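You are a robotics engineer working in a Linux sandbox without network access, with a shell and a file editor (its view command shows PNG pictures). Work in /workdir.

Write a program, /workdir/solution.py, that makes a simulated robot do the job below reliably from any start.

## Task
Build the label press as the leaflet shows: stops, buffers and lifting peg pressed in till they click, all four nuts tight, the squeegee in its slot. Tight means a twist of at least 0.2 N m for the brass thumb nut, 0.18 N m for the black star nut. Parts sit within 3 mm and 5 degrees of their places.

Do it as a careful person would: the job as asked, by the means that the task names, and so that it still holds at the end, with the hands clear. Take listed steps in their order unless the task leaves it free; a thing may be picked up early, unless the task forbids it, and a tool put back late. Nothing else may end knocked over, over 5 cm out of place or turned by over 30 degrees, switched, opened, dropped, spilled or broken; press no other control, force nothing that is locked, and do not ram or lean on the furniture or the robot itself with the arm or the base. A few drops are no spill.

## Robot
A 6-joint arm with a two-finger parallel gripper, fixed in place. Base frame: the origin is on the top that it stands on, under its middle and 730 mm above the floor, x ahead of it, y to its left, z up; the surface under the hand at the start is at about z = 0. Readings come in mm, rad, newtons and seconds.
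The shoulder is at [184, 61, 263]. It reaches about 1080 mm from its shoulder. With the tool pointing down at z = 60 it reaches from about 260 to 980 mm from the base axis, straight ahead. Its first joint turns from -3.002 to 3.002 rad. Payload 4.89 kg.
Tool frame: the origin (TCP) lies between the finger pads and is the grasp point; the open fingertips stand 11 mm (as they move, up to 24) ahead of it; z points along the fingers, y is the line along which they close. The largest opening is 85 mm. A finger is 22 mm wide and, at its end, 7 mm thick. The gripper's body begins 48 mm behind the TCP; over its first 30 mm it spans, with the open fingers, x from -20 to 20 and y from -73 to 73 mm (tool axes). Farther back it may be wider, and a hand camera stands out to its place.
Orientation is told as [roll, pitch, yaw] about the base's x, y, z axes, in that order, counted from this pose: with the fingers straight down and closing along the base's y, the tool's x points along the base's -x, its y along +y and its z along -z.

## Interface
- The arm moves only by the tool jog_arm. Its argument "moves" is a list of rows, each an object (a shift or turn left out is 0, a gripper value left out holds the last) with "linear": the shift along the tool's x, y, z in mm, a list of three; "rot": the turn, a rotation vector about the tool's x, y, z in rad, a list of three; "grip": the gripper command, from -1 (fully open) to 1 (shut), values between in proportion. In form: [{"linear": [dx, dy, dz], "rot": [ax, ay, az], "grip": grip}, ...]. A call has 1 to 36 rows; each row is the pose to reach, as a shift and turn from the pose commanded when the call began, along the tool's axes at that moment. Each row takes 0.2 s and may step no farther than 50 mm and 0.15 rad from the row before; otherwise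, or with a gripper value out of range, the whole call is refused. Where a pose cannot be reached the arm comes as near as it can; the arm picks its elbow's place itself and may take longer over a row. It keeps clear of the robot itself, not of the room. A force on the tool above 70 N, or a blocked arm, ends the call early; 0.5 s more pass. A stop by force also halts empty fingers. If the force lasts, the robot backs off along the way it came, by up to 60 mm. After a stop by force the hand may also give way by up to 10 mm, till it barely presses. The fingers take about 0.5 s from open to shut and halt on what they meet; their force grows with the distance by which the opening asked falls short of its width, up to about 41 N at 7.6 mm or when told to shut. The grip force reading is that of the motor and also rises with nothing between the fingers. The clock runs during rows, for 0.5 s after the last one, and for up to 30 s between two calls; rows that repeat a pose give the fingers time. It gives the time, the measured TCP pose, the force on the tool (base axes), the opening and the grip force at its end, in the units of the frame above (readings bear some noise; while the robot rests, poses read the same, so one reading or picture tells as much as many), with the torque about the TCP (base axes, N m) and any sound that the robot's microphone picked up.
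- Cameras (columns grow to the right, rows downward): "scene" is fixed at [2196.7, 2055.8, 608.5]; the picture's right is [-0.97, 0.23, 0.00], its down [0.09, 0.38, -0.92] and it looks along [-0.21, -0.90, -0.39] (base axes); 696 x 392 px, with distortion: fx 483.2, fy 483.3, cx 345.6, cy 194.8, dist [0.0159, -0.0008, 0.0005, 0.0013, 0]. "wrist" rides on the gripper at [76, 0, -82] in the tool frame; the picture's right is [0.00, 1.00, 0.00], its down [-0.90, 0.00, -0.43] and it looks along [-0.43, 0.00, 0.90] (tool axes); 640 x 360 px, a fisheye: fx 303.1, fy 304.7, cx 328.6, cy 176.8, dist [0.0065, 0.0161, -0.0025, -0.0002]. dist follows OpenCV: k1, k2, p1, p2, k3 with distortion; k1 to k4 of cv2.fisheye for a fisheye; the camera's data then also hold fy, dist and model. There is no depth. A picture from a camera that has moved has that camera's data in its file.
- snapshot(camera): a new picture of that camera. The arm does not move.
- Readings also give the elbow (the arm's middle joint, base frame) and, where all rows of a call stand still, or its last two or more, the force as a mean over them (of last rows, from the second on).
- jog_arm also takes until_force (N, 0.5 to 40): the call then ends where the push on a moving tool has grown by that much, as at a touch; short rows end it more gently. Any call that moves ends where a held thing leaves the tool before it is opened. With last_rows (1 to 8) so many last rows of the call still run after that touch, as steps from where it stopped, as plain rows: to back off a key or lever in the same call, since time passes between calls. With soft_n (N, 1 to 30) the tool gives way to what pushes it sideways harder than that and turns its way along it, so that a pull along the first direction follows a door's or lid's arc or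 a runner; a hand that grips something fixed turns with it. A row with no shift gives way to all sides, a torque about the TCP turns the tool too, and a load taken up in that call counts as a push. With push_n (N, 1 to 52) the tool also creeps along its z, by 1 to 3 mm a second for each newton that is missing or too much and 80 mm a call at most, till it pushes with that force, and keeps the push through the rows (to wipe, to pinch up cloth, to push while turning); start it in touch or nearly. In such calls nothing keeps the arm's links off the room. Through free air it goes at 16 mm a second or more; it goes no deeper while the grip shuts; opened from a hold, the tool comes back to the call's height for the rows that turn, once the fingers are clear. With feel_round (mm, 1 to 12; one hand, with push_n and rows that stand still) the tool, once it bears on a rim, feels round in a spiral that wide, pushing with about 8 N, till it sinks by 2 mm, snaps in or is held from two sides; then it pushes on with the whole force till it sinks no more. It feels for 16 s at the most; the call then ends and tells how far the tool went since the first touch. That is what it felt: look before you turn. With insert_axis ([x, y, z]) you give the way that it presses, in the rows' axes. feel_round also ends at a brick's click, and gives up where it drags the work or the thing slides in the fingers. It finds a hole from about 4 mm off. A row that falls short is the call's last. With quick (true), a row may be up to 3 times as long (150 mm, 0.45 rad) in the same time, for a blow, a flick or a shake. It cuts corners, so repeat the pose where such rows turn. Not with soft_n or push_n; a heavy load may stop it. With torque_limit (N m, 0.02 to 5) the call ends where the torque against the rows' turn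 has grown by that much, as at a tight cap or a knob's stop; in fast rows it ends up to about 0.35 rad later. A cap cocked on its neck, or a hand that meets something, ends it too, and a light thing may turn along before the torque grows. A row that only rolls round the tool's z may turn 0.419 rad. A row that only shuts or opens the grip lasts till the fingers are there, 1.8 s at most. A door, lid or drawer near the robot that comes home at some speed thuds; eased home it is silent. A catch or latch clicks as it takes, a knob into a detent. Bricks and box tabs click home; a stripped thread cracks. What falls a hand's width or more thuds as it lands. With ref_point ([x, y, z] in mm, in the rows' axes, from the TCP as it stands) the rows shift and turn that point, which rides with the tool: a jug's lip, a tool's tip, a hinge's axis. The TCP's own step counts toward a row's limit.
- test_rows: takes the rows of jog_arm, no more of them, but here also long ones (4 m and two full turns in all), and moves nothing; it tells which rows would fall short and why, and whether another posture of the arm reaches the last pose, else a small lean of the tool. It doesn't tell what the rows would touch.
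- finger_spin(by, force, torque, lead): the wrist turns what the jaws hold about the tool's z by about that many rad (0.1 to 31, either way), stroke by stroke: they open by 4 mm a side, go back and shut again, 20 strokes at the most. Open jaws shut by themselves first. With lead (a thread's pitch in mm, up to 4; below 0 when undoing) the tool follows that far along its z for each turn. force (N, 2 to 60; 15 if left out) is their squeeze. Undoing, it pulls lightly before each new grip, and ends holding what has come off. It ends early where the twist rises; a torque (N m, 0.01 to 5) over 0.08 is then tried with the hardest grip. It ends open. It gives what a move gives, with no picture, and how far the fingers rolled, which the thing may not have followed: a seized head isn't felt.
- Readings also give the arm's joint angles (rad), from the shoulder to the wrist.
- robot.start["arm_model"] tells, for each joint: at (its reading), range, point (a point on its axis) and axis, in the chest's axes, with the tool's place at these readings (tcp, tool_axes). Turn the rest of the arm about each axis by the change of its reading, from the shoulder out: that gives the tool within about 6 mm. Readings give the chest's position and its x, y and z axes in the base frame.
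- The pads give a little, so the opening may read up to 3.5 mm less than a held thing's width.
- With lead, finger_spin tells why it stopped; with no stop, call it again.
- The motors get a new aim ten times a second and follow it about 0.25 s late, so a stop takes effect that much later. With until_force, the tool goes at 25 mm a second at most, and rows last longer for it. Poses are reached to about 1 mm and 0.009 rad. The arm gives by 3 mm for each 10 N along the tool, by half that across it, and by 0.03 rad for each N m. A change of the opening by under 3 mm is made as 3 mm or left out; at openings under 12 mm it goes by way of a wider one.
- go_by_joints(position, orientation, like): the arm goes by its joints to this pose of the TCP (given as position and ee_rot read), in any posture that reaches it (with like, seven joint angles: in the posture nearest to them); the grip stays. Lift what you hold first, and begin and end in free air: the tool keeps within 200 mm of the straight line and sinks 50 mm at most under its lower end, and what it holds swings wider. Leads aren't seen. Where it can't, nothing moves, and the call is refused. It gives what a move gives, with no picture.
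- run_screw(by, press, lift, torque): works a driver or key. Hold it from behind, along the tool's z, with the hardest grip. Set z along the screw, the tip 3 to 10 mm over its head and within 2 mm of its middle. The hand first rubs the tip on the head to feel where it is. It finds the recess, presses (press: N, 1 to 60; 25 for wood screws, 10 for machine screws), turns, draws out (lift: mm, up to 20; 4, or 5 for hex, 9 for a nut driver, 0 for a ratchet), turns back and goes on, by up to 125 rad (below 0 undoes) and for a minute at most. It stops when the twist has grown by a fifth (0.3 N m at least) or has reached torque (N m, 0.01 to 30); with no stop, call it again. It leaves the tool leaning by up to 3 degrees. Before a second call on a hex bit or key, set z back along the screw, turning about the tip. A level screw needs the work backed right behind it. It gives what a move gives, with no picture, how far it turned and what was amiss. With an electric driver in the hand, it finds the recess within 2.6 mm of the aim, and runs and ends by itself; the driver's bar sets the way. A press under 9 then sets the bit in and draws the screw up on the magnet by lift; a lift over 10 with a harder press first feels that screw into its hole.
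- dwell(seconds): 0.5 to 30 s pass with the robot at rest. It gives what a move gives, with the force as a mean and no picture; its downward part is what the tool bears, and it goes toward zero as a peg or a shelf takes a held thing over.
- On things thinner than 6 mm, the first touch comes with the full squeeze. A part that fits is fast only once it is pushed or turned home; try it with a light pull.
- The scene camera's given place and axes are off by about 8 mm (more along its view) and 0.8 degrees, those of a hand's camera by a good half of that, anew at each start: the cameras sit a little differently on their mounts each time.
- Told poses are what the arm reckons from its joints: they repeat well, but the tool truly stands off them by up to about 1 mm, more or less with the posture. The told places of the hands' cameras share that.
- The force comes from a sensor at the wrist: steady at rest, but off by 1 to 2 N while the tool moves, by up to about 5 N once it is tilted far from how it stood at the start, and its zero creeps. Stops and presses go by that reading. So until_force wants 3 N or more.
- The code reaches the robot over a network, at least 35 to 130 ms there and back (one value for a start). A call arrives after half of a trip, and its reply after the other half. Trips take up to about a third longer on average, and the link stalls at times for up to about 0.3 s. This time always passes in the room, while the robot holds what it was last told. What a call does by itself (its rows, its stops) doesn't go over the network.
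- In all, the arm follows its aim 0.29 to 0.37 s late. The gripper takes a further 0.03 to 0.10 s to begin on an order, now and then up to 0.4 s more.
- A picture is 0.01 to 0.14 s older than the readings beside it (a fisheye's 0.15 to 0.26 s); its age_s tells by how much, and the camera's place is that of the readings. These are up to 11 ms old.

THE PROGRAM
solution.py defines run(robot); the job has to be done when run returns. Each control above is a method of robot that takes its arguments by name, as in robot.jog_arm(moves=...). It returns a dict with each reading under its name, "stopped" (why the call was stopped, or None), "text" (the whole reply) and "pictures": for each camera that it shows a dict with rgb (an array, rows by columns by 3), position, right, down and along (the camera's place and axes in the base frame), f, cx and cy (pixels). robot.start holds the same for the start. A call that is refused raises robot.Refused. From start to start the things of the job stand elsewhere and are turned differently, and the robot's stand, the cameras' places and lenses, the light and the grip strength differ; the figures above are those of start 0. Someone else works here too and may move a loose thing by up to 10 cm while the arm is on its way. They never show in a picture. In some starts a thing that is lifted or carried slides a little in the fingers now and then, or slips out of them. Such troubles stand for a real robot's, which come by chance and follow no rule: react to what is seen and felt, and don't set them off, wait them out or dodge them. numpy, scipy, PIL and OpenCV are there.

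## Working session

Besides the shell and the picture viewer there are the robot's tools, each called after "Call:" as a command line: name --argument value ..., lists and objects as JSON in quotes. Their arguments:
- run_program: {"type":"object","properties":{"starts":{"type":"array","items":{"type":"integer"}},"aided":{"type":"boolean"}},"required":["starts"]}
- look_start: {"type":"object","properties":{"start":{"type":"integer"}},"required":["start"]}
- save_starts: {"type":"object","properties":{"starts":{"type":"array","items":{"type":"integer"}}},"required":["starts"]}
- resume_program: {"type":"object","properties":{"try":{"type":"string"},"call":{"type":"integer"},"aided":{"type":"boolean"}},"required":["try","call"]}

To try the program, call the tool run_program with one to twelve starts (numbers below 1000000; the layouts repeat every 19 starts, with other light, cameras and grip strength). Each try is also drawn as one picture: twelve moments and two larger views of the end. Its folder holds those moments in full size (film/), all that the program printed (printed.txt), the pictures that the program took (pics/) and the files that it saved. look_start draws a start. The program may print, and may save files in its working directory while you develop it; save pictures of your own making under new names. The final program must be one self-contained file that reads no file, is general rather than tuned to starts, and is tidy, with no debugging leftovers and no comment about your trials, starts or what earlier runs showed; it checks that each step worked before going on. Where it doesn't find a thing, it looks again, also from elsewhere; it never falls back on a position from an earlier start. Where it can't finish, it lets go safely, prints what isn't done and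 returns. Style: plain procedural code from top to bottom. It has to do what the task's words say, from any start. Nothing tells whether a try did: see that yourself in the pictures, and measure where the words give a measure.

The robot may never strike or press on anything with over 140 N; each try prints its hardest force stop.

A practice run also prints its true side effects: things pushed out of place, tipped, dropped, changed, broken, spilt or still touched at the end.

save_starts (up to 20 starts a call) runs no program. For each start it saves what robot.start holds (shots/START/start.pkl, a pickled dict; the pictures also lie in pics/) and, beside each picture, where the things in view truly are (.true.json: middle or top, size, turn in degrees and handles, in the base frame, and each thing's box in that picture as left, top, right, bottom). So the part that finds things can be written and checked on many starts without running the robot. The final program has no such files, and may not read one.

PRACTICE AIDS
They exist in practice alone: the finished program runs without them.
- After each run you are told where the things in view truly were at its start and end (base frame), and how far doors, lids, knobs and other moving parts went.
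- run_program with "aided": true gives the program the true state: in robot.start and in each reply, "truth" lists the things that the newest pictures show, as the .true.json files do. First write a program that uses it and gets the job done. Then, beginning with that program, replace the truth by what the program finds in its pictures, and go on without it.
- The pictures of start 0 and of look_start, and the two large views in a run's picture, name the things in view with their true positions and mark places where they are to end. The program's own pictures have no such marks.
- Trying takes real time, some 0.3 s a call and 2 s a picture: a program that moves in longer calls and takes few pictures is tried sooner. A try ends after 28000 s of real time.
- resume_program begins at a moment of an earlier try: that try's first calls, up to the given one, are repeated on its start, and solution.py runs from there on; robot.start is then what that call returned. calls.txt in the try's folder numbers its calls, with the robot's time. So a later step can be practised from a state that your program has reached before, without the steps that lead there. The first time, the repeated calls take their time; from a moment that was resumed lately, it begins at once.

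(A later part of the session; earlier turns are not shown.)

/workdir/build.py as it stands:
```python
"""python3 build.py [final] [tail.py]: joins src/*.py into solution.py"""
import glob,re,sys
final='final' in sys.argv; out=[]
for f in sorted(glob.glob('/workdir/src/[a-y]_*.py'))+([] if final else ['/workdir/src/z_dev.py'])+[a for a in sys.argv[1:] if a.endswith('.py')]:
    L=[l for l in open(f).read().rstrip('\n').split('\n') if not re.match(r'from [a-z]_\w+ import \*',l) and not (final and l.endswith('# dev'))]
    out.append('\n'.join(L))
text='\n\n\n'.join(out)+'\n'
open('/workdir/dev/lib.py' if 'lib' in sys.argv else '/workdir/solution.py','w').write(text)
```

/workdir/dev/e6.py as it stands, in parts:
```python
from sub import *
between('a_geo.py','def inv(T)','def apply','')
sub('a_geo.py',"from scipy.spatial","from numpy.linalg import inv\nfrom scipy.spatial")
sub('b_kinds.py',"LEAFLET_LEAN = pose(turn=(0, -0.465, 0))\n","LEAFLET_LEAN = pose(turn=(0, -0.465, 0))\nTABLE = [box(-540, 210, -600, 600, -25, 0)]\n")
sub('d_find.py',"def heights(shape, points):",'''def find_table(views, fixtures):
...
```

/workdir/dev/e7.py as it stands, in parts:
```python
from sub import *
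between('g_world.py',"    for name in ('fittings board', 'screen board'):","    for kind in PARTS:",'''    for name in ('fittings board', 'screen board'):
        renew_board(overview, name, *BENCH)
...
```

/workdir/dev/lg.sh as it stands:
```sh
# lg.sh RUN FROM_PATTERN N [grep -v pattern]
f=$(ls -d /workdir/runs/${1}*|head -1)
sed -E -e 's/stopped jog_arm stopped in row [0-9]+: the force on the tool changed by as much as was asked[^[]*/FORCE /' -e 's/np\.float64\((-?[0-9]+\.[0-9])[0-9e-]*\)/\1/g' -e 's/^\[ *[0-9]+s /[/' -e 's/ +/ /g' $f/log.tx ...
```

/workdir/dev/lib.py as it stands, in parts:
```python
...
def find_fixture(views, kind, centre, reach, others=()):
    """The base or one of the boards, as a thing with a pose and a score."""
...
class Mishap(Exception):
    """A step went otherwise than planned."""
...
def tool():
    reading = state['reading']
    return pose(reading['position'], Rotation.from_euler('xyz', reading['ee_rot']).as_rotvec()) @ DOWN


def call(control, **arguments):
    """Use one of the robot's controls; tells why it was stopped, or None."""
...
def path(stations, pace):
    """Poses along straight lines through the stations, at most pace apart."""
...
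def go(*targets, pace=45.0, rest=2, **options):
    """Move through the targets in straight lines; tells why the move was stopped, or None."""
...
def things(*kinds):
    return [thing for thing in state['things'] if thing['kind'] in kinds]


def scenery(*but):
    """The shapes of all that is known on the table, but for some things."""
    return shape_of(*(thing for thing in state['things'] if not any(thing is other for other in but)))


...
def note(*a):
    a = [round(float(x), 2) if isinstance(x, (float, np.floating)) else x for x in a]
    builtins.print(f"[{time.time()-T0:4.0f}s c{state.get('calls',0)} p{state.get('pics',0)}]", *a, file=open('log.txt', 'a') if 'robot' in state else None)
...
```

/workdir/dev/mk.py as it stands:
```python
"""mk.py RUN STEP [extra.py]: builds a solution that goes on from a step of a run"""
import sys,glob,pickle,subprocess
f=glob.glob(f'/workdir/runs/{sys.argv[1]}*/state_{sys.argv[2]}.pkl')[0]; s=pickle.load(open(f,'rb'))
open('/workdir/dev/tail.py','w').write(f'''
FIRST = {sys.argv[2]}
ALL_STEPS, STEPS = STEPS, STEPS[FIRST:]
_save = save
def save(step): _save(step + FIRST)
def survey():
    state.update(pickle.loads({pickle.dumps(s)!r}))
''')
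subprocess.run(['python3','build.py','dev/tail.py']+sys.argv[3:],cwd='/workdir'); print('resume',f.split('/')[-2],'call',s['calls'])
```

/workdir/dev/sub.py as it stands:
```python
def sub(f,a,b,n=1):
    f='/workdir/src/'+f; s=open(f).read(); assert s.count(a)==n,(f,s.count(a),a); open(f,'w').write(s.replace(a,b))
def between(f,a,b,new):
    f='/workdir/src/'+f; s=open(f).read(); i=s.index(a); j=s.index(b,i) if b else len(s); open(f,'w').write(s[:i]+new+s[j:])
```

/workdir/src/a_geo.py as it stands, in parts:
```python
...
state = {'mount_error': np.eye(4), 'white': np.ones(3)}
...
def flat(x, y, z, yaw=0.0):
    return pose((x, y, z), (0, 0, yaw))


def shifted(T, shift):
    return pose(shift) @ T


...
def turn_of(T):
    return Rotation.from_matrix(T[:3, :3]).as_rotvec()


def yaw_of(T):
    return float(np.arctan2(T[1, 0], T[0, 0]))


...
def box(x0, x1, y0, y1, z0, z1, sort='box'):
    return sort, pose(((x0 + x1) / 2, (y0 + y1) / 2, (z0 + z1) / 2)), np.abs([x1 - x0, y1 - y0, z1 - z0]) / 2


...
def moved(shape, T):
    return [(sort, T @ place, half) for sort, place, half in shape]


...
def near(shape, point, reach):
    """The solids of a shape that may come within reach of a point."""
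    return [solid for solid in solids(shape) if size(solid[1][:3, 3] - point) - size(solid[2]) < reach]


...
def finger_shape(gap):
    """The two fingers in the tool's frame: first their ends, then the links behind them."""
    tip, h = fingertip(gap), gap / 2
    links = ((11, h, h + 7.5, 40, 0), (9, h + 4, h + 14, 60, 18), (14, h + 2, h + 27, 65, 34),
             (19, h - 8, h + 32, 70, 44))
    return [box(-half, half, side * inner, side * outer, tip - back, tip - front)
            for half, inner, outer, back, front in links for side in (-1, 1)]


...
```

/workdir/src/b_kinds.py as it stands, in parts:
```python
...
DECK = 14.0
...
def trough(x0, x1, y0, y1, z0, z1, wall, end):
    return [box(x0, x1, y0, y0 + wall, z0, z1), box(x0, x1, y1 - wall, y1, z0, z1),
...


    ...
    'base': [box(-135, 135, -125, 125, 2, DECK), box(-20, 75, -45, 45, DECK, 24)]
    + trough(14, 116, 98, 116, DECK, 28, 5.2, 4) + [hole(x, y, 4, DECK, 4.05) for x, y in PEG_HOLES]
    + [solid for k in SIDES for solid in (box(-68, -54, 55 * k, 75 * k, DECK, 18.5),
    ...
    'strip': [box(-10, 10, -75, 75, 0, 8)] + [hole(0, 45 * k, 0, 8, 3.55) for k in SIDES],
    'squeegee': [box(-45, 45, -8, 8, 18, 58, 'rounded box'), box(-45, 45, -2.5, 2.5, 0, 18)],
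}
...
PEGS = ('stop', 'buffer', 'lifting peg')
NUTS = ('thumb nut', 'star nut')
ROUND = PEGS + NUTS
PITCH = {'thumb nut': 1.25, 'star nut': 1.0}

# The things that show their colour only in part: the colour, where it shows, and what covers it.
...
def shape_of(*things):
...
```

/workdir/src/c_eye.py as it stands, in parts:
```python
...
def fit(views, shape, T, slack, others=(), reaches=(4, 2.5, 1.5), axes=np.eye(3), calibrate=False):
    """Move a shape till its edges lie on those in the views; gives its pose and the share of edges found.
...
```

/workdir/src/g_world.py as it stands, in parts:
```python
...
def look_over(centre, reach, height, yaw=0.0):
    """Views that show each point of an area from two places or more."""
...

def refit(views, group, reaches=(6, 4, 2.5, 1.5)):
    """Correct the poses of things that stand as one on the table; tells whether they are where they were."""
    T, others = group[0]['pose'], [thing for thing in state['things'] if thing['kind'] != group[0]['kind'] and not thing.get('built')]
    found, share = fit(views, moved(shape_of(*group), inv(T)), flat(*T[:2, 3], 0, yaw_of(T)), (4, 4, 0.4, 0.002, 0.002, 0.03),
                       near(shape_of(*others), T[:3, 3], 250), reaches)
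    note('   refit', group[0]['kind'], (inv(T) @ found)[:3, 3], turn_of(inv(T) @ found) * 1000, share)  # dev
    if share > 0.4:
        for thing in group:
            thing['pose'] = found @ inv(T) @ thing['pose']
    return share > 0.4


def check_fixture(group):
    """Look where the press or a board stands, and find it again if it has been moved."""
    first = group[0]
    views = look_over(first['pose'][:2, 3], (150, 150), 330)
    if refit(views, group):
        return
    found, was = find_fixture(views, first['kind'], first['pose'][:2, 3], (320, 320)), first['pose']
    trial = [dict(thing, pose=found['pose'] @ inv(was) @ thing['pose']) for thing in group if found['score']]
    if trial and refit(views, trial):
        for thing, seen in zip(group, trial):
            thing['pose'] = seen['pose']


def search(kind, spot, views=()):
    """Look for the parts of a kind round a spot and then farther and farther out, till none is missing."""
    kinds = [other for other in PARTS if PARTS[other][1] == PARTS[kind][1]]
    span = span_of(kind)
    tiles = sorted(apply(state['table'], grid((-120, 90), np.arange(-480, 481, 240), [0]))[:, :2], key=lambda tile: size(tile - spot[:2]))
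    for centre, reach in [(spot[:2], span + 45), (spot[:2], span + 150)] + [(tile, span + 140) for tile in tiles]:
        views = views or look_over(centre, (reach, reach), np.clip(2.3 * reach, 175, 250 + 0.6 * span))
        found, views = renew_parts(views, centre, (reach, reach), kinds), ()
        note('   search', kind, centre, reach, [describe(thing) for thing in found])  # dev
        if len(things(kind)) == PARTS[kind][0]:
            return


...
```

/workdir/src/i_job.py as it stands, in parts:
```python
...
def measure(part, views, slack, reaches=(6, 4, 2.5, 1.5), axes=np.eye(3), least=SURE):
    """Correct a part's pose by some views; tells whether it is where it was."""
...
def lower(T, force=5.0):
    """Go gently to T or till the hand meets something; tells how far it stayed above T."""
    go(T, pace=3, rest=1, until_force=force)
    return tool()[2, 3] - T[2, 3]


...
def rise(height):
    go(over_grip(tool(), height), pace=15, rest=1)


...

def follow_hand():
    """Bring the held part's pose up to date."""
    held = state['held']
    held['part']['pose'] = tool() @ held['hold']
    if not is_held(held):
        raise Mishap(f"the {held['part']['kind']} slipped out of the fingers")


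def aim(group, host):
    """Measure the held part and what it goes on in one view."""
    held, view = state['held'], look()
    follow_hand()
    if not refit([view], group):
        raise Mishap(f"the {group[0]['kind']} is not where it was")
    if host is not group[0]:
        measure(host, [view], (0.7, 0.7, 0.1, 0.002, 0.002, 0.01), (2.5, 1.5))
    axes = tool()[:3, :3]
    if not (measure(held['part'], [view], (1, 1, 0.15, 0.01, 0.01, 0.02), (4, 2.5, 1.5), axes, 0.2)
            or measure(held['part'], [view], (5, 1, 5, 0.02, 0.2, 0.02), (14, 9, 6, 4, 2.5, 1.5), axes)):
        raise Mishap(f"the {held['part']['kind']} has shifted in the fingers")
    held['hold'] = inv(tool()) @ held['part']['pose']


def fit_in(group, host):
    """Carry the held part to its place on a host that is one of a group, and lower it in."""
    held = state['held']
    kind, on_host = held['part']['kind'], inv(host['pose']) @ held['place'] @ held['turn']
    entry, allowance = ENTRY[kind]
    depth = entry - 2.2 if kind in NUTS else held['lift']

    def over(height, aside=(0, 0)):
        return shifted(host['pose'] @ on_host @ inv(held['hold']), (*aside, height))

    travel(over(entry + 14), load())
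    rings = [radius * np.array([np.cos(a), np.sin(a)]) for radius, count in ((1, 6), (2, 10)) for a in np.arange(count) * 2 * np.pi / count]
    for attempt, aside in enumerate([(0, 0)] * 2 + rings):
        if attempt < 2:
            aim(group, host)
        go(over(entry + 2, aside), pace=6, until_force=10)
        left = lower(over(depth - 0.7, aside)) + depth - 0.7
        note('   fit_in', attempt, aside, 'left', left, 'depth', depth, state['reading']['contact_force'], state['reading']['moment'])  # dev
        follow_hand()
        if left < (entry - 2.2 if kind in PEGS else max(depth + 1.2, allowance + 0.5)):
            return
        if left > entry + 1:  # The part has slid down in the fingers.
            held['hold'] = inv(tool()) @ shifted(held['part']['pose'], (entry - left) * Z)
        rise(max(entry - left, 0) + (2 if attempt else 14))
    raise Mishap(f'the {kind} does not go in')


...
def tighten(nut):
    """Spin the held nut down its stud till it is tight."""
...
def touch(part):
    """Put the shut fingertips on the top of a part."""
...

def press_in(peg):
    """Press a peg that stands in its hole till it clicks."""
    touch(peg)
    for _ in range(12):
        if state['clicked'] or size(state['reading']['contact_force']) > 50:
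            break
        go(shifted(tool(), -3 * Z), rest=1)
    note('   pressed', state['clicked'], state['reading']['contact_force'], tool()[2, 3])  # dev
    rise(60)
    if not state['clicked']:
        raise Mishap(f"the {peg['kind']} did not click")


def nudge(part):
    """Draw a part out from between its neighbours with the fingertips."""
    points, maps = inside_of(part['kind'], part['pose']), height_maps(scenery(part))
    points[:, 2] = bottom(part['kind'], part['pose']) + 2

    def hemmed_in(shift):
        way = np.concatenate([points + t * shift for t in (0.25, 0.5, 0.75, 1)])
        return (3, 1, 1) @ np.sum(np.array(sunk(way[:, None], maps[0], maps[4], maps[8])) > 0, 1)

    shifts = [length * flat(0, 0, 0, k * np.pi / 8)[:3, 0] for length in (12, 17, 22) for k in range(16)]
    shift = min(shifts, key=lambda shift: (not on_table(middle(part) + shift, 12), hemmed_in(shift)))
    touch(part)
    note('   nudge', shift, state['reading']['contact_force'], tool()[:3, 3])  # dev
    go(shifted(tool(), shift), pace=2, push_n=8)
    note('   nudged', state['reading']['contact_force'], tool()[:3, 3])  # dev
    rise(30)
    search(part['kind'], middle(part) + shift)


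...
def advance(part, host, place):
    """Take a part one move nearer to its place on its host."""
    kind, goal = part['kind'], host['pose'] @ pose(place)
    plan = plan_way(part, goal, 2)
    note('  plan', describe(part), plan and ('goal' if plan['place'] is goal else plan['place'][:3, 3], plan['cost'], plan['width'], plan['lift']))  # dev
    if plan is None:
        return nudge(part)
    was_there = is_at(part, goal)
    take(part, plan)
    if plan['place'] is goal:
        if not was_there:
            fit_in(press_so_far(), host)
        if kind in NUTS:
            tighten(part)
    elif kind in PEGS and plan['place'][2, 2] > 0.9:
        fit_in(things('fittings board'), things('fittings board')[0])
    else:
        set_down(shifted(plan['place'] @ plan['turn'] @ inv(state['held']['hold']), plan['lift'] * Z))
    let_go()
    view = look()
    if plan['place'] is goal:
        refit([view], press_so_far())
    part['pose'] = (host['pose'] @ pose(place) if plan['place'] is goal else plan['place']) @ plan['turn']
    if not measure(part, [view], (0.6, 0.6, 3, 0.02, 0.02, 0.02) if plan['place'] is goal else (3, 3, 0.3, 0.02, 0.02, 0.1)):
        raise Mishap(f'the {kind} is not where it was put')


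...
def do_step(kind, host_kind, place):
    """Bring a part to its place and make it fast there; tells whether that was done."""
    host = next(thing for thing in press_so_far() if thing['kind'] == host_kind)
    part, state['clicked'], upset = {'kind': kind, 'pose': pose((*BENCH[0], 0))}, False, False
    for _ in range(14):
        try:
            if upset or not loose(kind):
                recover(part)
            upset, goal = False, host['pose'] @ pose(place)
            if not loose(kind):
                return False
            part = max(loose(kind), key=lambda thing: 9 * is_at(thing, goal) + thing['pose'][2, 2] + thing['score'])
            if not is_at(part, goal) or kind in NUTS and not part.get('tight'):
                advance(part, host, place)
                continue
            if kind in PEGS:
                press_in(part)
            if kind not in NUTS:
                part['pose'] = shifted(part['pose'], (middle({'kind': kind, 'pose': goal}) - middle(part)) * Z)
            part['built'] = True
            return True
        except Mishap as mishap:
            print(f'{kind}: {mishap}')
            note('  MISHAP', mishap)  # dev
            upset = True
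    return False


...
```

View /workdir/dev/v.png

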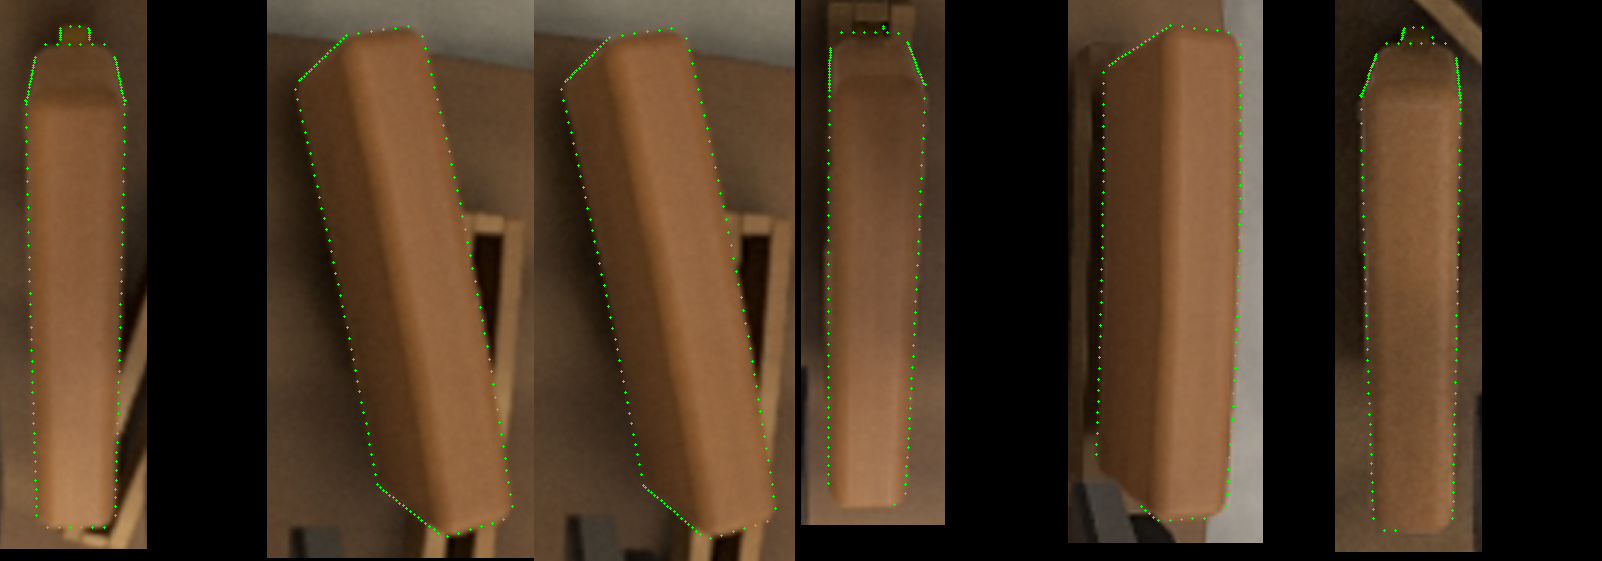

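```bash
cd /workdir; python3 - <<'E'
import sys; sys.path.insert(0,'dev')
from sub import *
sub('b_kinds.py',"box(-45, 45, -8, 8, 18, 58, 'rounded box'), box(-45, 45, -2.5, 2.5, 0, 18)","box(-45, 45, -8, 8, 17.5, 58, 'rounded box'), box(-45, 45, -2.9, 2.9, 0, 17.5)")
sub('b_kinds.py',"trough(14, 116, 98, 116, DECK, 28, 5.2, 4)","trough(14.4, 115.6, 98.4, 115.6, DECK, 28, 5, 4)")
sub('b_kinds.py',"ROUND = PEGS + NUTS\n","ROUND = PEGS + NUTS\nHINGED = ('hinge bar', 'screen', 'strip', 'star nut', 'lifting peg')\n")
sub('a_geo.py',"(19, h - 8, h + 32, 70, 44))","(19, max(h - 8, min(h, 7)), h + 32, 70, 44))")
between('g_world.py',"def refit(","def check_fixture",'''def fit_together(views, group, fitted, T, slack):
    """Move a group of things as one, by the edges of some of them; tells whether they are where they were."""
    others = near(scenery(*fitted, *things('leaflet')), T[:3, 3], 250)
    found, share = fit(views, moved(shape_of(*fitted), inv(T)), T, slack, others, (6, 4, 2.5, 1.5))
    note('   refit', group[0]['kind'], (inv(T) @ found)[:3, 3], turn_of(inv(T) @ found) * 1000, share)  # dev
    for thing in group if share > 0.4 else ():
        thing['pose'] = found @ inv(T) @ thing['pose']
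    return share > 0.4


def refit(views, group):
    """Correct the poses of the press or a board; what turns with the hinge has some play of its own."""
    T, hinged = group[0]['pose'], [thing for thing in group if thing['kind'] in HINGED]
    fixed = [thing for thing in group if thing['kind'] not in HINGED]
    is_there = fit_together(views, group, fixed, flat(*T[:2, 3], 0, yaw_of(T)), (4, 4, 0.4, 0.002, 0.002, 0.03))
    if is_there and hinged:
        fit_together(views, hinged, hinged, hinged[0]['pose'], (0.4, 2, 0.02, 1e-4, 1e-4, 0.008))
    return is_there


''')
E
grep -n "refit(" src/*.py
```

```text
src/g_world.py:60:def refit(views, group):
src/g_world.py:74:    if refit(views, group):
src/g_world.py:78:    if trial and refit(views, trial):
src/i_job.py:76:    if not refit([view], group):
src/i_job.py:217:        refit([view], press_so_far())
```

```bash
cd /workdir; python3 - <<'E'
import sys; sys.path.insert(0,'dev')
from sub import *
sub('g_world.py',"near(scenery(*fitted, *things('leaflet')), T[:3, 3], 250)","near(scenery(*fitted), T[:3, 3], 250)")
between('g_world.py',"def check_fixture","def search",'''def check_fixture(group):
    """Look where the press or a board stands, and find it again if it has been moved."""
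    were = [thing['pose'] for thing in group]
    views = look_over(were[0][:2, 3], (150, 150), 330)
    if refit(views, group):
        return
    for found in (find_fixture(views, group[0]['kind'], were[0][:2, 3], (320, 320)).get('pose', were[0]), were[0]):
        for thing, was in zip(group, were):
            thing['pose'] = found @ inv(were[0]) @ was
        if refit(views, group):
            return


''')
sub('i_job.py',"go(T, pace=3, rest=1, until_force=force)","go(T, pace=2, rest=1, until_force=force)")
sub('i_job.py',"def aim(group, host):","def aim(group):")
sub('i_job.py',"""    if host is not group[0]:
        measure(host, [view], (0.7, 0.7, 0.1, 0.002, 0.002, 0.01), (2.5, 1.5))
""","")
sub('i_job.py',"(1, 1, 0.15, 0.01, 0.01, 0.02), (4, 2.5, 1.5), axes, 0.2)","(1, 1, 0.15, 0.006, 0.01, 0.006), (4, 2.5, 1.5), axes, 0.2)")
sub('i_job.py',"aim(group, host)","aim(group)")
sub('i_job.py',"""    depth = entry - 2.2 if kind in NUTS else held['lift']
""","""    depth = entry - 2.2 if kind in NUTS else held['lift']
    deep_enough = max(depth + 0.6, 3) if kind in PEGS else max(depth + 1.2, allowance + 0.5)
""")
sub('i_job.py',"""        follow_hand()
        if left < (entry - 2.2 if kind in PEGS else max(depth + 1.2, allowance + 0.5)):
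""","""        if kind in PEGS and deep_enough < left < entry + 1 and attempt < 2:
            call('jog_arm', moves=[{}] * 2, push_n=8, feel_round=3, insert_axis=(-tool()[2, :3]).tolist())
            left = tool()[2, 3] - over(0)[2, 3]
            note('   felt', tool()[:3, 3] - over(0)[:3, 3], state['reading']['contact_force'])  # dev
        follow_hand()
        if left < deep_enough:
""")
between('i_job.py',"def press_in","def nudge",'''def press_in(peg):
    """Press a peg that stands in its hole till it clicks, giving way sideways so as not to cock it."""
    touch(peg)
    at_rest = np.array(state['reading']['contact_force'])
    for _ in range(18):
        force = state['reading']['contact_force'] - at_rest
        note('    press', force, tool()[:3, 3])  # dev
        if state['clicked'] or force[2] > 50:
            break
        go(shifted(tool(), (*0.15 * force[:2], -2)), rest=2)
    note('   pressed', state['clicked'], state['reading']['contact_force'], tool()[2, 3])  # dev
    rise(60)
    if not state['clicked']:
        raise Mishap(f"the {peg['kind']} did not click")


''')
E
python3 dev/mk.py 027_start49 18
```

```text
resume 027_start49 call 449
```

Call:
resume_program --try "027_start49" --call 449

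```text
start 49: the program ran to its end; ended at 1865 s after 289 calls; force stops 1, the hardest at 70 N; side effects: none; picture: runs/030_start49/film.png
truly, at the start (base frame, mm): press base middle [442.0, -339.0, 26.0], turned 90.0 degrees; blue shim middle [417.0, -129.0, 20.0], turned 90.0 degrees; white bearing block middle [338.0, -83.0, 16.0], turned -139.0 degrees; keeper plate middle [417.0, -9.0, 21.0], turned 90.0 degrees; blue shim middle [417.0, -69.0, 20.0], turned 90.0 degrees; white bearing block middle [333.0, 61.0, 16.0], turned 0.0 degrees; keeper plate middle [417.0, 51.0, 21.0], turned 90.0 degrees; hinge bar middle [525.0, -646.0, 31.0], turned 86.0 degrees; label screen middle [359.0, -731.0, 18.0], turned -88.0 degrees; orange clamp strip middle [623.0, -624.0, 16.0], turned -80.0 degrees; small squeegee middle [335.0, -557.0, 38.0], turned 102.0 degrees; red lay stop middle [562.0, -61.0, 22.0], turned 90.0 degrees; black buffer middle [562.0, -17.0, 23.0], turned 90.0 degrees; black buffer middle [562.0, 27.0, 23.0], turned 90.0 degrees; brass thumb nut middle [504.0, -114.0, 17.0], turned 125.0 degrees; brass thumb nut middle [500.0, -69.0, 17.0], turned 90.0 degrees
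truly, at the end (base frame, mm): press base middle [441.0, -338.0, 26.0], turned 89.0 degrees; blue shim middle [345.0, -438.0, 17.0], turned 90.0 degrees; white bearing block middle [345.0, -438.0, 26.0], turned -91.0 degrees; keeper plate middle [347.0, -235.0, 38.0], turned 89.0 degrees; blue shim middle [347.0, -236.0, 17.0], turned 89.0 degrees; white bearing block middle [347.0, -236.0, 26.0], turned -90.0 degrees; keeper plate middle [346.0, -437.0, 38.0], turned 89.0 degrees; hinge bar middle [363.0, -336.0, 41.0], turned 90.0 degrees; label screen middle [461.0, -336.0, 36.0], turned 90.0 degrees; orange clamp strip middle [376.0, -335.0, 49.0], turned -90.0 degrees; small squeegee middle [507.0, -232.0, 43.0], turned 89.0 degrees; brass thumb nut middle [323.0, -438.0, 50.0], turned 75.0 degrees; brass thumb nut middle [325.0, -236.0, 50.0], turned 59.0 degrees; black star nut middle [377.0, -381.0, 61.0], turned 53.0 degrees; black star nut middle [377.0, -291.0, 61.0], turned -42.0 degrees; yellow lifting peg middle [545.0, -336.0, 52.0], turned 34.0 degrees
lifting peg: the lifting peg does not go in
lifting peg: the lifting peg does not go in
lifting peg: the lifting peg does not go in
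The press is built.
```

```bash
cd /workdir; bash dev/lg.sh 030 "STEP" 70 | cut -c1-170
```

```text
[c449 p92] STEP 0 ('lifting peg', 'screen', (84, 0, 18))
[c449 p92] plan lifting peg [562.2 71.2 39.1] yaw 0 tilt 0 score 0.72 sh 0.75 ('goal', 0.4, 22.0, -0.0)
[c453 p93] measure lifting peg [-0.04 -0.66 -0.01] [ 0.38 -1.37 -0. ] 0.55 0.58 0.9
[c455 p93] pick short -0.11 [-0.4, 0.1, 0.4]
[c456 p93] gap 21.1 22.0 [-0.2, 0.5, 0.6]
[c460 p94] refit base [ 0.08 0.56 -0.09] [-0.04 -0.27 -1.51] 0.86
[c460 p94] refit star nut [-1.63 1.75 -0.01] [-0.01 0.01 2.75] 0.75
[c460 p94] measure lifting peg [-0.36 0.18 -0.01] [0.25 0.03 0. ] 0.32 0.35 0.81
[c462 p94] fit_in 0 (0, 0) left 7.55 depth -0.0 [-1.6, 0.5, 2.2] [-0.11, -0.08, 0.02]
[c463 p94] stopped jog_arm stopped in row 2: it sank and bears again, or is held from two sides; the commanded pose is now the measured one [543.5, -336.0, 87.6] [-0.2, -
[c463 p94] felt [-1.15 1.13 4.85] [-0.2, -0.1, 1.4]
[c465 p95] refit base [ 0.53 -0.22 -0.04] [-0.08 -0.11 -0.3 ] 0.73
[c465 p95] refit star nut [-1.51 1.42 -0.01] [-0.01 0.02 7.14] 0.25
[c465 p95] measure lifting peg [ 0.43 -0.11 -0. ] [ 0.47 0.33 -0.01] 0.28 0.31 0.81
[c467 p95] fit_in 1 (0, 0) left 5.98 depth -0.0 [-5.0, -0.6, 1.0] [-0.1, 0.03, 0.03]
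[c468 p95] felt [-4.13 -1.14 4.28] [4.0, 2.3, 9.2]
[c471 p95] fit_in 2 [1. 0.] left 5.78 depth -0.0 [-4.2, 0.0, 1.0] [-0.06, 0.07, 0.01]
[c474 p95] fit_in 3 [0.5 0.87] left 9.78 depth -0.0 [-0.5, 0.3, 0.7] [-0.02, -0.14, 0.02]
[c477 p95] fit_in 4 [-0.5 0.87] left 9.78 depth -0.0 [-0.3, 0.7, 0.9] [-0.1, -0.04, 0.04]
[c480 p95] fit_in 5 [-1. 0.] left 7.68 depth -0.0 [-0.2, 0.5, 2.2] [-0.08, -0.05, 0.02]
[c483 p95] fit_in 6 [-0.5 -0.87] left 8.08 depth -0.0 [-0.8, -0.1, 1.4] [0.0, -0.04, 0.03]
[c486 p95] fit_in 7 [ 0.5 -0.87] left 9.48 depth -0.0 [-0.6, 0.3, 0.7] [-0.08, 0.02, 0.02]
[c489 p95] fit_in 8 [2. 0.] left 9.68 depth -0.0 [0.1, 0.3, 1.4] [-0.07, -0.04, 0.03]
[c492 p95] fit_in 9 [1.62 1.18] left 9.78 depth -0.0 [-0.9, 0.2, 1.2] [-0.06, -0.14, 0.02]
[c495 p95] fit_in 10 [0.62 1.9 ] left 9.88 depth -0.0 [-0.7, 0.1, 1.1] [-0.02, -0.12, 0.03]
[c498 p95] fit_in 11 [-0.62 1.9 ] left 9.68 depth -0.0 [-0.5, 0.3, 0.9] [-0.08, -0.09, 0.03]
[c501 p95] fit_in 12 [-1.62 1.18] left 9.78 depth -0.0 [-0.2, 0.4, 1.2] [-0.07, -0.05, 0.03]
[c504 p95] fit_in 13 [-2. 0.] left 9.68 depth -0.0 [0.1, -0.1, 1.0] [-0.01, 0.01, 0.02]
[c507 p95] fit_in 14 [-1.62 -1.18] left 9.58 depth -0.0 [-0.2, 0.1, 0.8] [-0.03, -0.05, 0.03]
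[c510 p95] fit_in 15 [-0.62 -1.9 ] left 7.68 depth -0.0 [-0.5, 1.0, 2.1] [-0.04, -0.15, 0.02]
[c513 p95] fit_in 16 [ 0.62 -1.9 ] left 8.78 depth -0.0 [-1.4, 0.3, 2.1] [0.08, -0.07, 0.01]
[c516 p95] fit_in 17 [ 1.62 -1.18] left 7.78 depth -0.0 [-0.5, 0.1, 1.7] [-0.08, -0.04, 0.02]
[c517 p95] MISHAP the lifting peg does not go in
[c527 p97] refit base [-0.61 -0.43 -0.11] [-0.56 -0.58 1.72] 0.81
[c527 p97] refit star nut [ 1.12 -0.1 -0. ] [ 0. -0. -1.55] 0.81
[c531 p99] measure lifting peg [-0.19 0.13 -0.7 ] [ 2.05 2.33 -0. ] 0.71 0.72 0.96
[c531 p99] plan lifting peg [562.3 70.2 39. ] yaw 173 tilt 0 score 0.72 sh 0.75 ('goal', 0.4, 22.0, -0.0)
[c535 p100] measure lifting peg [-0.3 -0.15 -0.01] [ 4.27 0.25 -0.34] 0.55 0.57 0.92
[c537 p100] pick short -0.21 [-0.6, -0.1, 1.4]
[c538 p100] gap 21.6 22.0 [0.0, 0.2, 1.8]
[c542 p101] refit base [0.42 0.32 0.09] [-0.28 -0.15 -0.98] 0.85
[c542 p101] refit star nut [-0.38 -0.27 0. ] [-0. -0. -2.06] 0.75
[c542 p101] measure lifting peg [ 0.07 0.26 -0. ] [ 1.07 1.4 -0. ] 0.46 0.5 0.85
[c544 p101] fit_in 0 (0, 0) left 7.32 depth -0.0 [-1.5, 0.4, 1.8] [-0.04, -0.12, 0.02]
[c545 p101] stopped jog_arm stopped in row 2: it sank and bears again, or is held from two sides; the commanded pose is now the measured one [544.2, -336.9, 87.0] [-0.8, 
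[c545 p101] felt [-0.94 2.11 4.32] [-0.8, 0.6, 1.1]
[c547 p102] refit base [0.24 0.26 0.12] [-0.08 0.21 -0.78] 0.72
[c547 p102] refit star nut [-1.43 1.04 -0. ] [-0.01 0.02 7.72] 0.27
[c547 p102] measure lifting peg [ 0.26 -0.02 -0. ] [ 0.12 -0.04 -0. ] 0.29 0.32 0.83
[c549 p102] fit_in 1 (0, 0) left 5.63 depth -0.0 [-3.2, -1.3, -0.8] [-0.17, 0.13, 0.04]
[c550 p102] felt [-1.53 -0.89 4.43] [4.5, 0.6, 8.8]
[c553 p102] fit_in 2 [1. 0.] left 5.63 depth -0.0 [2.4, -0.4, 0.2] [0.05, -0.17, 0.03]
[c556 p102] fit_in 3 [0.5 0.87] left 5.33 depth -0.0 [2.6, 0.0, 0.5] [-0.1, -0.13, 0.02]
[c559 p102] fit_in 4 [-0.5 0.87] left 5.83 depth -0.0 [3.2, 0.1, -0.1] [-0.03, -0.21, 0.02]
[c562 p102] fit_in 5 [-1. 0.] left 8.53 depth -0.0 [1.1, 0.6, 0.4] [0.04, -0.05, 0.01]
[c565 p102] fit_in 6 [-0.5 -0.87] left 9.43 depth -0.0 [-0.2, 0.0, 1.4] [-0.02, -0.06, 0.02]
[c568 p102] fit_in 7 [ 0.5 -0.87] left 8.73 depth -0.0 [-0.4, 0.1, 0.7] [0.06, -0.09, 0.02]
[c571 p102] fit_in 8 [2. 0.] left 9.43 depth -0.0 [-0.2, -0.5, 1.1] [-0.01, -0.05, 0.02]
[c574 p102] fit_in 9 [1.62 1.18] left 7.73 depth -0.0 [-1.2, -0.6, 1.8] [-0.04, -0.03, 0.01]
[c577 p102] fit_in 10 [0.62 1.9 ] left 7.43 depth -0.0 [-0.9, -0.7, 1.7] [-0.03, -0.07, 0.02]
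[c580 p102] fit_in 11 [-0.62 1.9 ] left 7.33 depth -0.0 [0.5, 0.1, 1.9] [0.01, -0.08, 0.02]
[c583 p102] fit_in 12 [-1.62 1.18] left 7.43 depth -0.0 [2.6, 0.2, 1.5] [0.06, -0.04, 0.02]
[c586 p102] fit_in 13 [-2. 0.] left 9.23 depth -0.0 [-0.1, 0.1, 1.3] [-0.02, -0.04, 0.03]
[c589 p102] fit_in 14 [-1.62 -1.18] left 9.23 depth -0.0 [0.0, -0.3, 1.2] [0.0, -0.05, 0.03]
[c592 p102] fit_in 15 [-0.62 -1.9 ] left 9.13 depth -0.0 [-0.5, -0.1, 1.1] [0.05, -0.08, 0.03]
[c595 p102] fit_in 16 [ 0.62 -1.9 ] left 9.43 depth -0.0 [0.1, -0.4, 2.1] [0.02, -0.06, 0.03]
[c598 p102] fit_in 17 [ 1.62 -1.18] left 9.43 depth -0.0 [0.0, 0.2, 1.5] [-0.05, 0.0, 0.01]
[c599 p102] MISHAP the lifting peg does not go in
[c609 p104] refit base [-0.72 -0.7 -0.04] [-0.18 -0.91 1.75] 0.8
[c609 p104] refit star nut [-1.51 1.6 -0.01] [-0.01 0.02 6.25] 0.8
```

```bash
cd /workdir; bash dev/lg.sh 030 "c609 p104" 200 "FORCE\|fit_in [0-9]* \[" | cut -c1-150 | tail -62; grep -h -B3 -A6 "pressed" runs/027_start43/log.txt runs/027_start55/log.txt | grep "pressed\|fit_in\|STEP" | cut -c1-120
```

```text
[c609 p104] refit base [-0.72 -0.7 -0.04] [-0.18 -0.91 1.75] 0.8
[c609 p104] refit star nut [-1.51 1.6 -0.01] [-0.01 0.02 6.25] 0.8
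[c613 p106] measure lifting peg [-0.29 0.36 -1.31] [ 23.61 -12.49 -0.18] 0.7 0.72 0.95
[c613 p106] plan lifting peg [561.9 70.5 38. ] yaw -14 tilt 1 score 0.72 sh 0.75 ('goal', 0.4, 22.0, -0.0)
[c617 p107] measure lifting peg [ 0.2 0.26 -0.01] [-0.6 4.83 1.79] 0.65 0.67 0.95
[c619 p107] pick short -0.28 [-0.2, 0.0, 1.2]
[c620 p107] gap 21.6 22.0 [0.1, -0.3, 1.7]
[c624 p108] refit base [ 0.49 0.24 -0.02] [-0.22 -0.08 -0.9 ] 0.8
[c624 p108] refit star nut [-0.54 -0.13 0. ] [-0. -0. -2.69] 0.76
[c624 p108] measure lifting peg [-0.45 0.33 -0.02] [-1.64 -1.34 -0.01] 0.42 0.47 0.81
[c626 p108] fit_in 0 (0, 0) left 6.54 depth -0.0 [0.1, 1.0, 1.9] [-0.03, -0.1, 0.01]
[c627 p108] stopped jog_arm stopped in row 2: it sank and bears again, or is held from two sides; the commanded pose is now the measured one [544.9, -
[c627 p108] felt [0.2 1.99 3.44] [-0.5, 0.2, 1.2]
[c629 p109] refit base [ 0.1 0.43 -0.19] [ 0.31 -0.25 -0.21] 0.67
[c629 p109] refit star nut [-1.03 1.04 -0. ] [0. 0.02 4.38] 0.27
[c629 p109] measure lifting peg [ 0.16 -0.33 0.01] [ 0.86 0.3 -0.02] 0.41 0.45 0.82
[c631 p109] fit_in 1 (0, 0) left 4.71 depth -0.0 [-4.2, -0.7, 1.0] [-0.09, 0.12, 0.03]
[c632 p109] felt [-1.71 -1.55 3.41] [2.8, 7.9, 8.3]
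[c681 p109] MISHAP the lifting peg does not go in
[c691 p111] refit base [-0.4 -0.59 0.17] [-0.28 -0.67 1.55] 0.8
[c691 p111] refit star nut [ 0.24 -0.15 -0. ] [-0. 0. 0.2] 0.8
[c695 p113] measure lifting peg [-0.53 0.6 -0.7 ] [ -2.74 -18.12 -0.52] 0.75 0.77 0.95
[c695 p113] plan lifting peg [561.4 70.8 37.1] yaw -15 tilt 2 score 0.72 sh 0.75 ('goal', 0.4, 22.0, -0.0)
[c699 p114] measure lifting peg [ 0.38 0.11 -0.02] [1.44 3.06 1.56] 0.65 0.67 0.94
[c701 p114] pick short 0.46 [-1.0, 0.2, 0.9]
[c702 p114] gap 22.1 22.0 [-0.9, 0.2, 1.0]
[c706 p115] refit base [ 0.04 0.07 -0.11] [-0.04 -0.01 -0.91] 0.79
[c706 p115] refit star nut [-0.42 -0.03 -0. ] [-0. -0. -2.08] 0.76
[c706 p115] measure lifting peg [-0.18 0. -0. ] [-0.35 -0.53 0. ] 0.45 0.49 0.86
[c708 p115] fit_in 0 (0, 0) left 6.56 depth -0.0 [-0.4, -0.3, 1.3] [0.06, -0.12, 0.02]
[c709 p115] stopped jog_arm stopped in row 2: it sank and bears again, or is held from two sides; the commanded pose is now the measured one [545.0, -
[c709 p115] felt [0.69 1.15 2.46] [-0.6, -0.1, 1.7]
[c712 p116] refit base [-0.14 0.3 -0.18] [ 0.36 -0.55 0.19] 0.84
[c712 p116] refit star nut [0.56 0.13 0. ] [0. 0.01 1.55] 0.77
[c712 p116] measure lifting peg [0.6 0.25 0.74] [-11.8 11.2 -0.1] 0.64 0.69 0.88
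[c715 p116] press [0. 0. 0.] [ 545.4 -335.9 98.5]
[c716 p116] press [0.2 0. 3.5] [ 545.7 -336.4 98.4]
[c717 p116] press [-0.1 -0.4 8.1] [ 545.9 -336.5 98.1]
[c718 p116] press [-0.5 0. 11.4] [ 545.9 -336.8 97.6]
[c719 p116] press [-0.4 0.6 14.4] [ 545.5 -336.8 97.1]
[c720 p116] press [-1.3 1.6 18.8] [ 546.1 -337. 96.2]
[c721 p116] press [ 0.7 0.1 13.4] [ 545.7 -337.2 92.7]
[c721 p116] pressed True [0.1, -0.1, 15.2] 92.7
[c722 p116] STEP 1 ('squeegee', 'base', (65, 107, 14.0))
[c722 p116] plan squeegee [ 335.2 -556.4 46.7] yaw 12 tilt 0 score 0.47 sh 0.66 ('goal', 0.5, 16.0, -0.0)
[c725 p117] measure squeegee [-0.37 -0.61 -0.01] [-5.74 2.01 -1.98] 0.84 0.94 0.81
[c727 p117] pick short 0.11 [-0.7, 0.0, 1.2]
[c728 p117] gap 16.1 16.0 [-1.0, 0.3, 1.7]
[c732 p118] refit base [ 0.28 -0.12 0.14] [-0.31 0.19 0.16] 0.82
[c732 p118] refit lifting peg [-0.43 -0.07 -0. ] [ 0. 0. -0.05] 0.81
[c732 p118] measure squeegee [ 0.63 0.91 -0.01] [0.8 5.01 1.88] 0.77 0.96 0.64
[c734 p118] fit_in 0 (0, 0) left 0.59 depth -0.0 [-0.6, 0.2, 3.2] [0.08, 0.05, 0.02]
[c737 p119] refit base [-0.07 -0.24 0.06] [-0.1 0.16 1.69] 0.88
[c737 p119] refit lifting peg [ 0.08 0.09 -0. ] [ 0.01 -0. 0.07] 0.79
[c737 p119] measure squeegee [ 0.03 -0.32 -0.14] [ 2.37 3.32 -3.24] 0.82 0.94 0.76
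[c738 p119] END 2
[ 195s c77 p29]    pressed True [-3.0, 6.4, 20.1] 48.4
[ 197s c78 p29] STEP 1 ('stop', 'base', (-28, 25, 14.0))
[ 295s c134 p37]    pressed True [-0.7, 3.7, 19.8] 48.2
[ 297s c135 p37] STEP 2 ('stop', 'base', (30, -53, 14.0))
[ 359s c174 p42]    pressed True [-1.6, -0.2, 16.2] 48.2
[ 361s c175 p42] STEP 3 ('buffer', 'base', (104, -60, 14.0))
[ 399s c200 p45]    pressed True [-4.1, 5.5, 18.1] 50.2
[ 401s c201 p45] STEP 4 ('buffer', 'base', (104, 60, 14.0))
[ 436s c224 p48]    pressed True [-2.9, 3.6, 12.5] 50.1
[ 437s c225 p48] STEP 5 ('shim', 'base', (-95, -101, 14.0))
[2365s c519 p98]    pressed True [-3.9, 3.4, 13.7] 92.5
[2369s c520 p98] STEP 19 ('squeegee', 'base', (65, 107, 14.0))
[ 201s c78 p29]    pressed True [-2.2, 5.6, 21.6] 48.5
[ 203s c79 p29] STEP 1 ('stop', 'base', (-28, 25, 14.0))
[ 242s c103 p32]    pressed True [-2.7, 5.5, 22.3] 48.5
[ 243s c104 p32] STEP 2 ('stop', 'base', (30, -53, 14.0))
[ 328s c148 p37]    pressed False [-5.5, 9.0, 57.3] 48.3
[ 330s c149 p37] STEP 3 ('buffer', 'base', (104, -60, 14.0))
[ 371s c175 p40]    pressed True [-3.0, 8.1, 27.1] 50.2
[ 372s c176 p40] STEP 4 ('buffer', 'base', (104, 60, 14.0))
[ 408s c201 p43]    pressed True [-5.0, 6.6, 29.1] 50.4
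[ 409s c202 p43] STEP 5 ('shim', 'base', (-95, -101, 14.0))
[2277s c517 p105]    pressed True [-1.8, 2.2, 14.0] 92.3
[2280s c518 p105] STEP 19 ('squeegee', 'base', (65, 107, 14.0))
```

```bash
cd /workdir; python3 - <<'E'
import sys; sys.path.insert(0,'dev')
from sub import *
sub('g_world.py',"hinged, hinged, hinged[0]['pose'], (0.4","hinged, hinged, group[0]['pose'] @ flat(-64, 0, 0), (0.4")
sub('i_job.py',"max(depth + 0.6, 3) if kind in PEGS","entry - 3 if kind in PEGS")
between('i_job.py',"def press_in","def nudge",'''def push_down(limit):
    """Push till there is a click or the force passes a limit, giving way sideways so as not to cock a peg."""
    at_rest = np.array(state['reading']['contact_force'])
    for _ in range(18):
        force = state['reading']['contact_force'] - at_rest
        note('    press', force, tool()[:3, 3], state['clicked'])  # dev
        if state['clicked'] or force[2] > limit:
            break
        go(shifted(tool(), (*0.15 * force[:2], -2)))
    go(shifted(tool(), 0.27 * force[2] * Z), pace=4)


def press_in(peg):
    """Press a peg that stands in its hole till it clicks."""
    touch(peg)
    push_down(50)
    rise(45)
    if not state['clicked']:
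        raise Mishap(f"the {peg['kind']} did not click")


''')
sub('i_job.py',"""        if kind in NUTS:
            tighten(part)
""","""        if kind in NUTS:
            tighten(part)
        if kind in PEGS:
            push_down(32 if plan['lift'] < 0.5 else 5)
""")
sub('i_job.py',"""            if kind in PEGS:
                press_in(part)""","""            if kind in PEGS and not state['clicked']:
                press_in(part)""")
E
python3 dev/mk.py 027_start49 18; cd dev; python3 p1.py "range(19,38,3)" 2>&1 | tail -20
```

```text
resume 027_start49 call 449
19 stop P2.0 L16/15 R9.3 L30/60 up3.8 1.9, stop P2.5 R9.3 L30/60 up3.8 2.4, stop P0.6 9.3 L30/60 up3.8, buff FAIL picks=0, lift 6.9 L33/60 31s
22 stop P1.1 L15/0 w20 9.2 L30/60 up3.8 20s
25 buff P3.2 L21/15 7.8 L30/60 up4.3, star P1.0 L15/15 0.5, no squeegee 22s
28 stop R11.0 L60/30 up4.1 2.4, stop P2.1 L15/15 8.2 L60/30 up3.1, buff 6.7 L30/60 up1.1 26s
31 stop P0.5 10.9 L60/30 up4.3, stop P1.1 w20 9.1 L30/60 up3.8, buff P0.4 5.8 L30/60 up1.1, buff P4.4 w21 5.8 L30/60 up1.1, stri FAIL picks=0 17s
34 lift 10.2 L38/60 up1.8 16s
37 stop 10.6 L30/60 up4.9 17s
```

Call:
resume_program --try "027_start49" --call 449

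```text
start 49: the program ran to its end; ended at 1423 s after 40 calls; force stops 0; side effects: none; picture: runs/031_start49/film.png
truly, at the start (base frame, mm): press base middle [442.0, -339.0, 26.0], turned 90.0 degrees; blue shim middle [417.0, -129.0, 20.0], turned 90.0 degrees; white bearing block middle [338.0, -83.0, 16.0], turned -139.0 degrees; keeper plate middle [417.0, -9.0, 21.0], turned 90.0 degrees; blue shim middle [417.0, -69.0, 20.0], turned 90.0 degrees; white bearing block middle [333.0, 61.0, 16.0], turned 0.0 degrees; keeper plate middle [417.0, 51.0, 21.0], turned 90.0 degrees; hinge bar middle [525.0, -646.0, 31.0], turned 86.0 degrees; label screen middle [359.0, -731.0, 18.0], turned -88.0 degrees; orange clamp strip middle [623.0, -624.0, 16.0], turned -80.0 degrees; small squeegee middle [335.0, -557.0, 38.0], turned 102.0 degrees; red lay stop middle [562.0, -61.0, 22.0], turned 90.0 degrees; black buffer middle [562.0, -17.0, 23.0], turned 90.0 degrees; black buffer middle [562.0, 27.0, 23.0], turned 90.0 degrees; brass thumb nut middle [504.0, -114.0, 17.0], turned 125.0 degrees; brass thumb nut middle [500.0, -69.0, 17.0], turned 90.0 degrees
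truly, at the end (base frame, mm): press base middle [441.0, -338.0, 26.0], turned 89.0 degrees; blue shim middle [345.0, -438.0, 17.0], turned 89.0 degrees; white bearing block middle [345.0, -438.0, 26.0], turned -91.0 degrees; keeper plate middle [347.0, -235.0, 38.0], turned 89.0 degrees; blue shim middle [347.0, -236.0, 17.0], turned 89.0 degrees; white bearing block middle [347.0, -236.0, 26.0], turned -91.0 degrees; keeper plate middle [345.0, -437.0, 38.0], turned 89.0 degrees; hinge bar middle [363.0, -339.0, 41.0], turned 89.0 degrees; label screen middle [461.0, -339.0, 36.0], turned 89.0 degrees; orange clamp strip middle [376.0, -338.0, 49.0], turned -91.0 degrees; small squeegee middle [507.0, -231.0, 43.0], turned 89.0 degrees; brass thumb nut middle [323.0, -438.0, 50.0], turned 75.0 degrees; brass thumb nut middle [325.0, -236.0, 50.0], turned 58.0 degrees; black star nut middle [376.0, -384.0, 61.0], turned 52.0 degrees; black star nut middle [377.0, -294.0, 61.0], turned -43.0 degrees; yellow lifting peg middle [544.0, -340.0, 52.0], turned 56.0 degrees
The press is built.
```

```bash
cd /workdir; bash dev/lg.sh 031 "STEP" 50 | cut -c1-170
```

```text
[c449 p92] STEP 0 ('lifting peg', 'screen', (84, 0, 18))
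[c449 p92] plan lifting peg [562.2 71.2 39.1] yaw 0 tilt 0 score 0.72 sh 0.75 ('goal', 0.4, 22.0, -0.0)
[c453 p93] measure lifting peg [-0.06 -0.02 -0.01] [-0.01 0.69 -0. ] 0.62 0.64 0.93
[c455 p93] pick short -0.21 [-0.4, 0.8, 0.6]
[c456 p93] gap 21.6 22.0 [-0.3, 0.7, 1.0]
[c460 p94] refit base [ 0.56 0.22 -0.13] [ 0.06 -0.28 -1.84] 0.86
[c460 p94] refit star nut [-0.06 2.4 -0. ] [0. 0. 2.68] 0.78
[c460 p94] measure lifting peg [ 0.03 -0.07 0. ] [ 0.08 0.4 -0. ] 0.3 0.35 0.76
[c462 p94] fit_in 0 (0, 0) left 9.09 depth -0.0 [-1.3, -0.1, 0.8] [-0.01, -0.05, 0.02]
[c463 p94] stopped jog_arm stopped in row 2: it sank and bears again, or is held from two sides; the commanded pose is now the measured one [543.5, -340.5, 87.1] [-0.1, -
[c463 p94] felt [-1.79 -2.68 4.69] [-0.1, -1.2, 0.7]
[c463 p94] press [0. 0. 0.] [ 543.5 -340.5 87.1] False
[c464 p94] press [-1.1 1.5 4.6] [ 543.5 -340.3 87.1] False
[c465 p94] press [-2.4 2.7 9.6] [ 543.5 -340.4 87.1] False
[c466 p94] press [-2.6 1.7 13.4] [ 543.6 -340.2 86.7] False
[c467 p94] press [-0.9 2.8 17. ] [ 543.6 -340.1 86.1] False
[c468 p94] press [-1.1 3.4 19.3] [ 543.6 -340.2 85.6] False
[c469 p94] press [ 1.3 -1.2 17.2] [ 543.6 -340.2 82.2] True
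[c473 p95] refit base [-0.38 0.14 -0.11] [ 0.09 -0.28 0.11] 0.8
[c473 p95] refit star nut [-0.19 -2.1 -0. ] [-0. 0. -1.26] 0.72
[c473 p95] measure lifting peg [ 0.06 -0.01 -2.3 ] [0.38 2.02 0. ] 0.78 0.82 0.9
[c473 p95] STEP 1 ('squeegee', 'base', (65, 107, 14.0))
[c473 p95] plan squeegee [ 335.2 -556.4 46.7] yaw 12 tilt 0 score 0.47 sh 0.66 ('goal', 0.5, 16.0, -0.0)
[c476 p96] measure squeegee [ 0.17 -0.41 0. ] [-2.55 -1.11 -0.07] 0.84 0.95 0.78
[c478 p96] pick short -0.3 [-0.3, 0.5, 1.3]
[c479 p96] gap 16.1 16.0 [-0.5, 0.4, 1.5]
[c483 p97] refit base [-0.07 -0.24 0.01] [0.01 0.01 0.6 ] 0.86
[c483 p97] refit lifting peg [ 0.03 0.38 -0. ] [ 0.01 0.01 -0.49] 0.86
[c483 p97] measure squeegee [ 0.13 0.49 -0.02] [-4.01 3.74 1.11] 0.8 0.95 0.71
[c485 p97] fit_in 0 (0, 0) left 0.17 depth -0.0 [0.1, 0.1, 1.4] [-0.11, -0.02, 0.04]
[c488 p98] refit base [ 0.05 -0.18 0.18] [-0.38 -0.18 -0.96] 0.9
[c488 p98] refit lifting peg [-0.2 0.14 -0. ] [ 0. 0.01 -0.07] 0.78
[c488 p98] measure squeegee [ 0.03 0.32 -0.51] [ 2.57 3.36 -6.17] 0.82 0.97 0.71
[c489 p98] END 2
```

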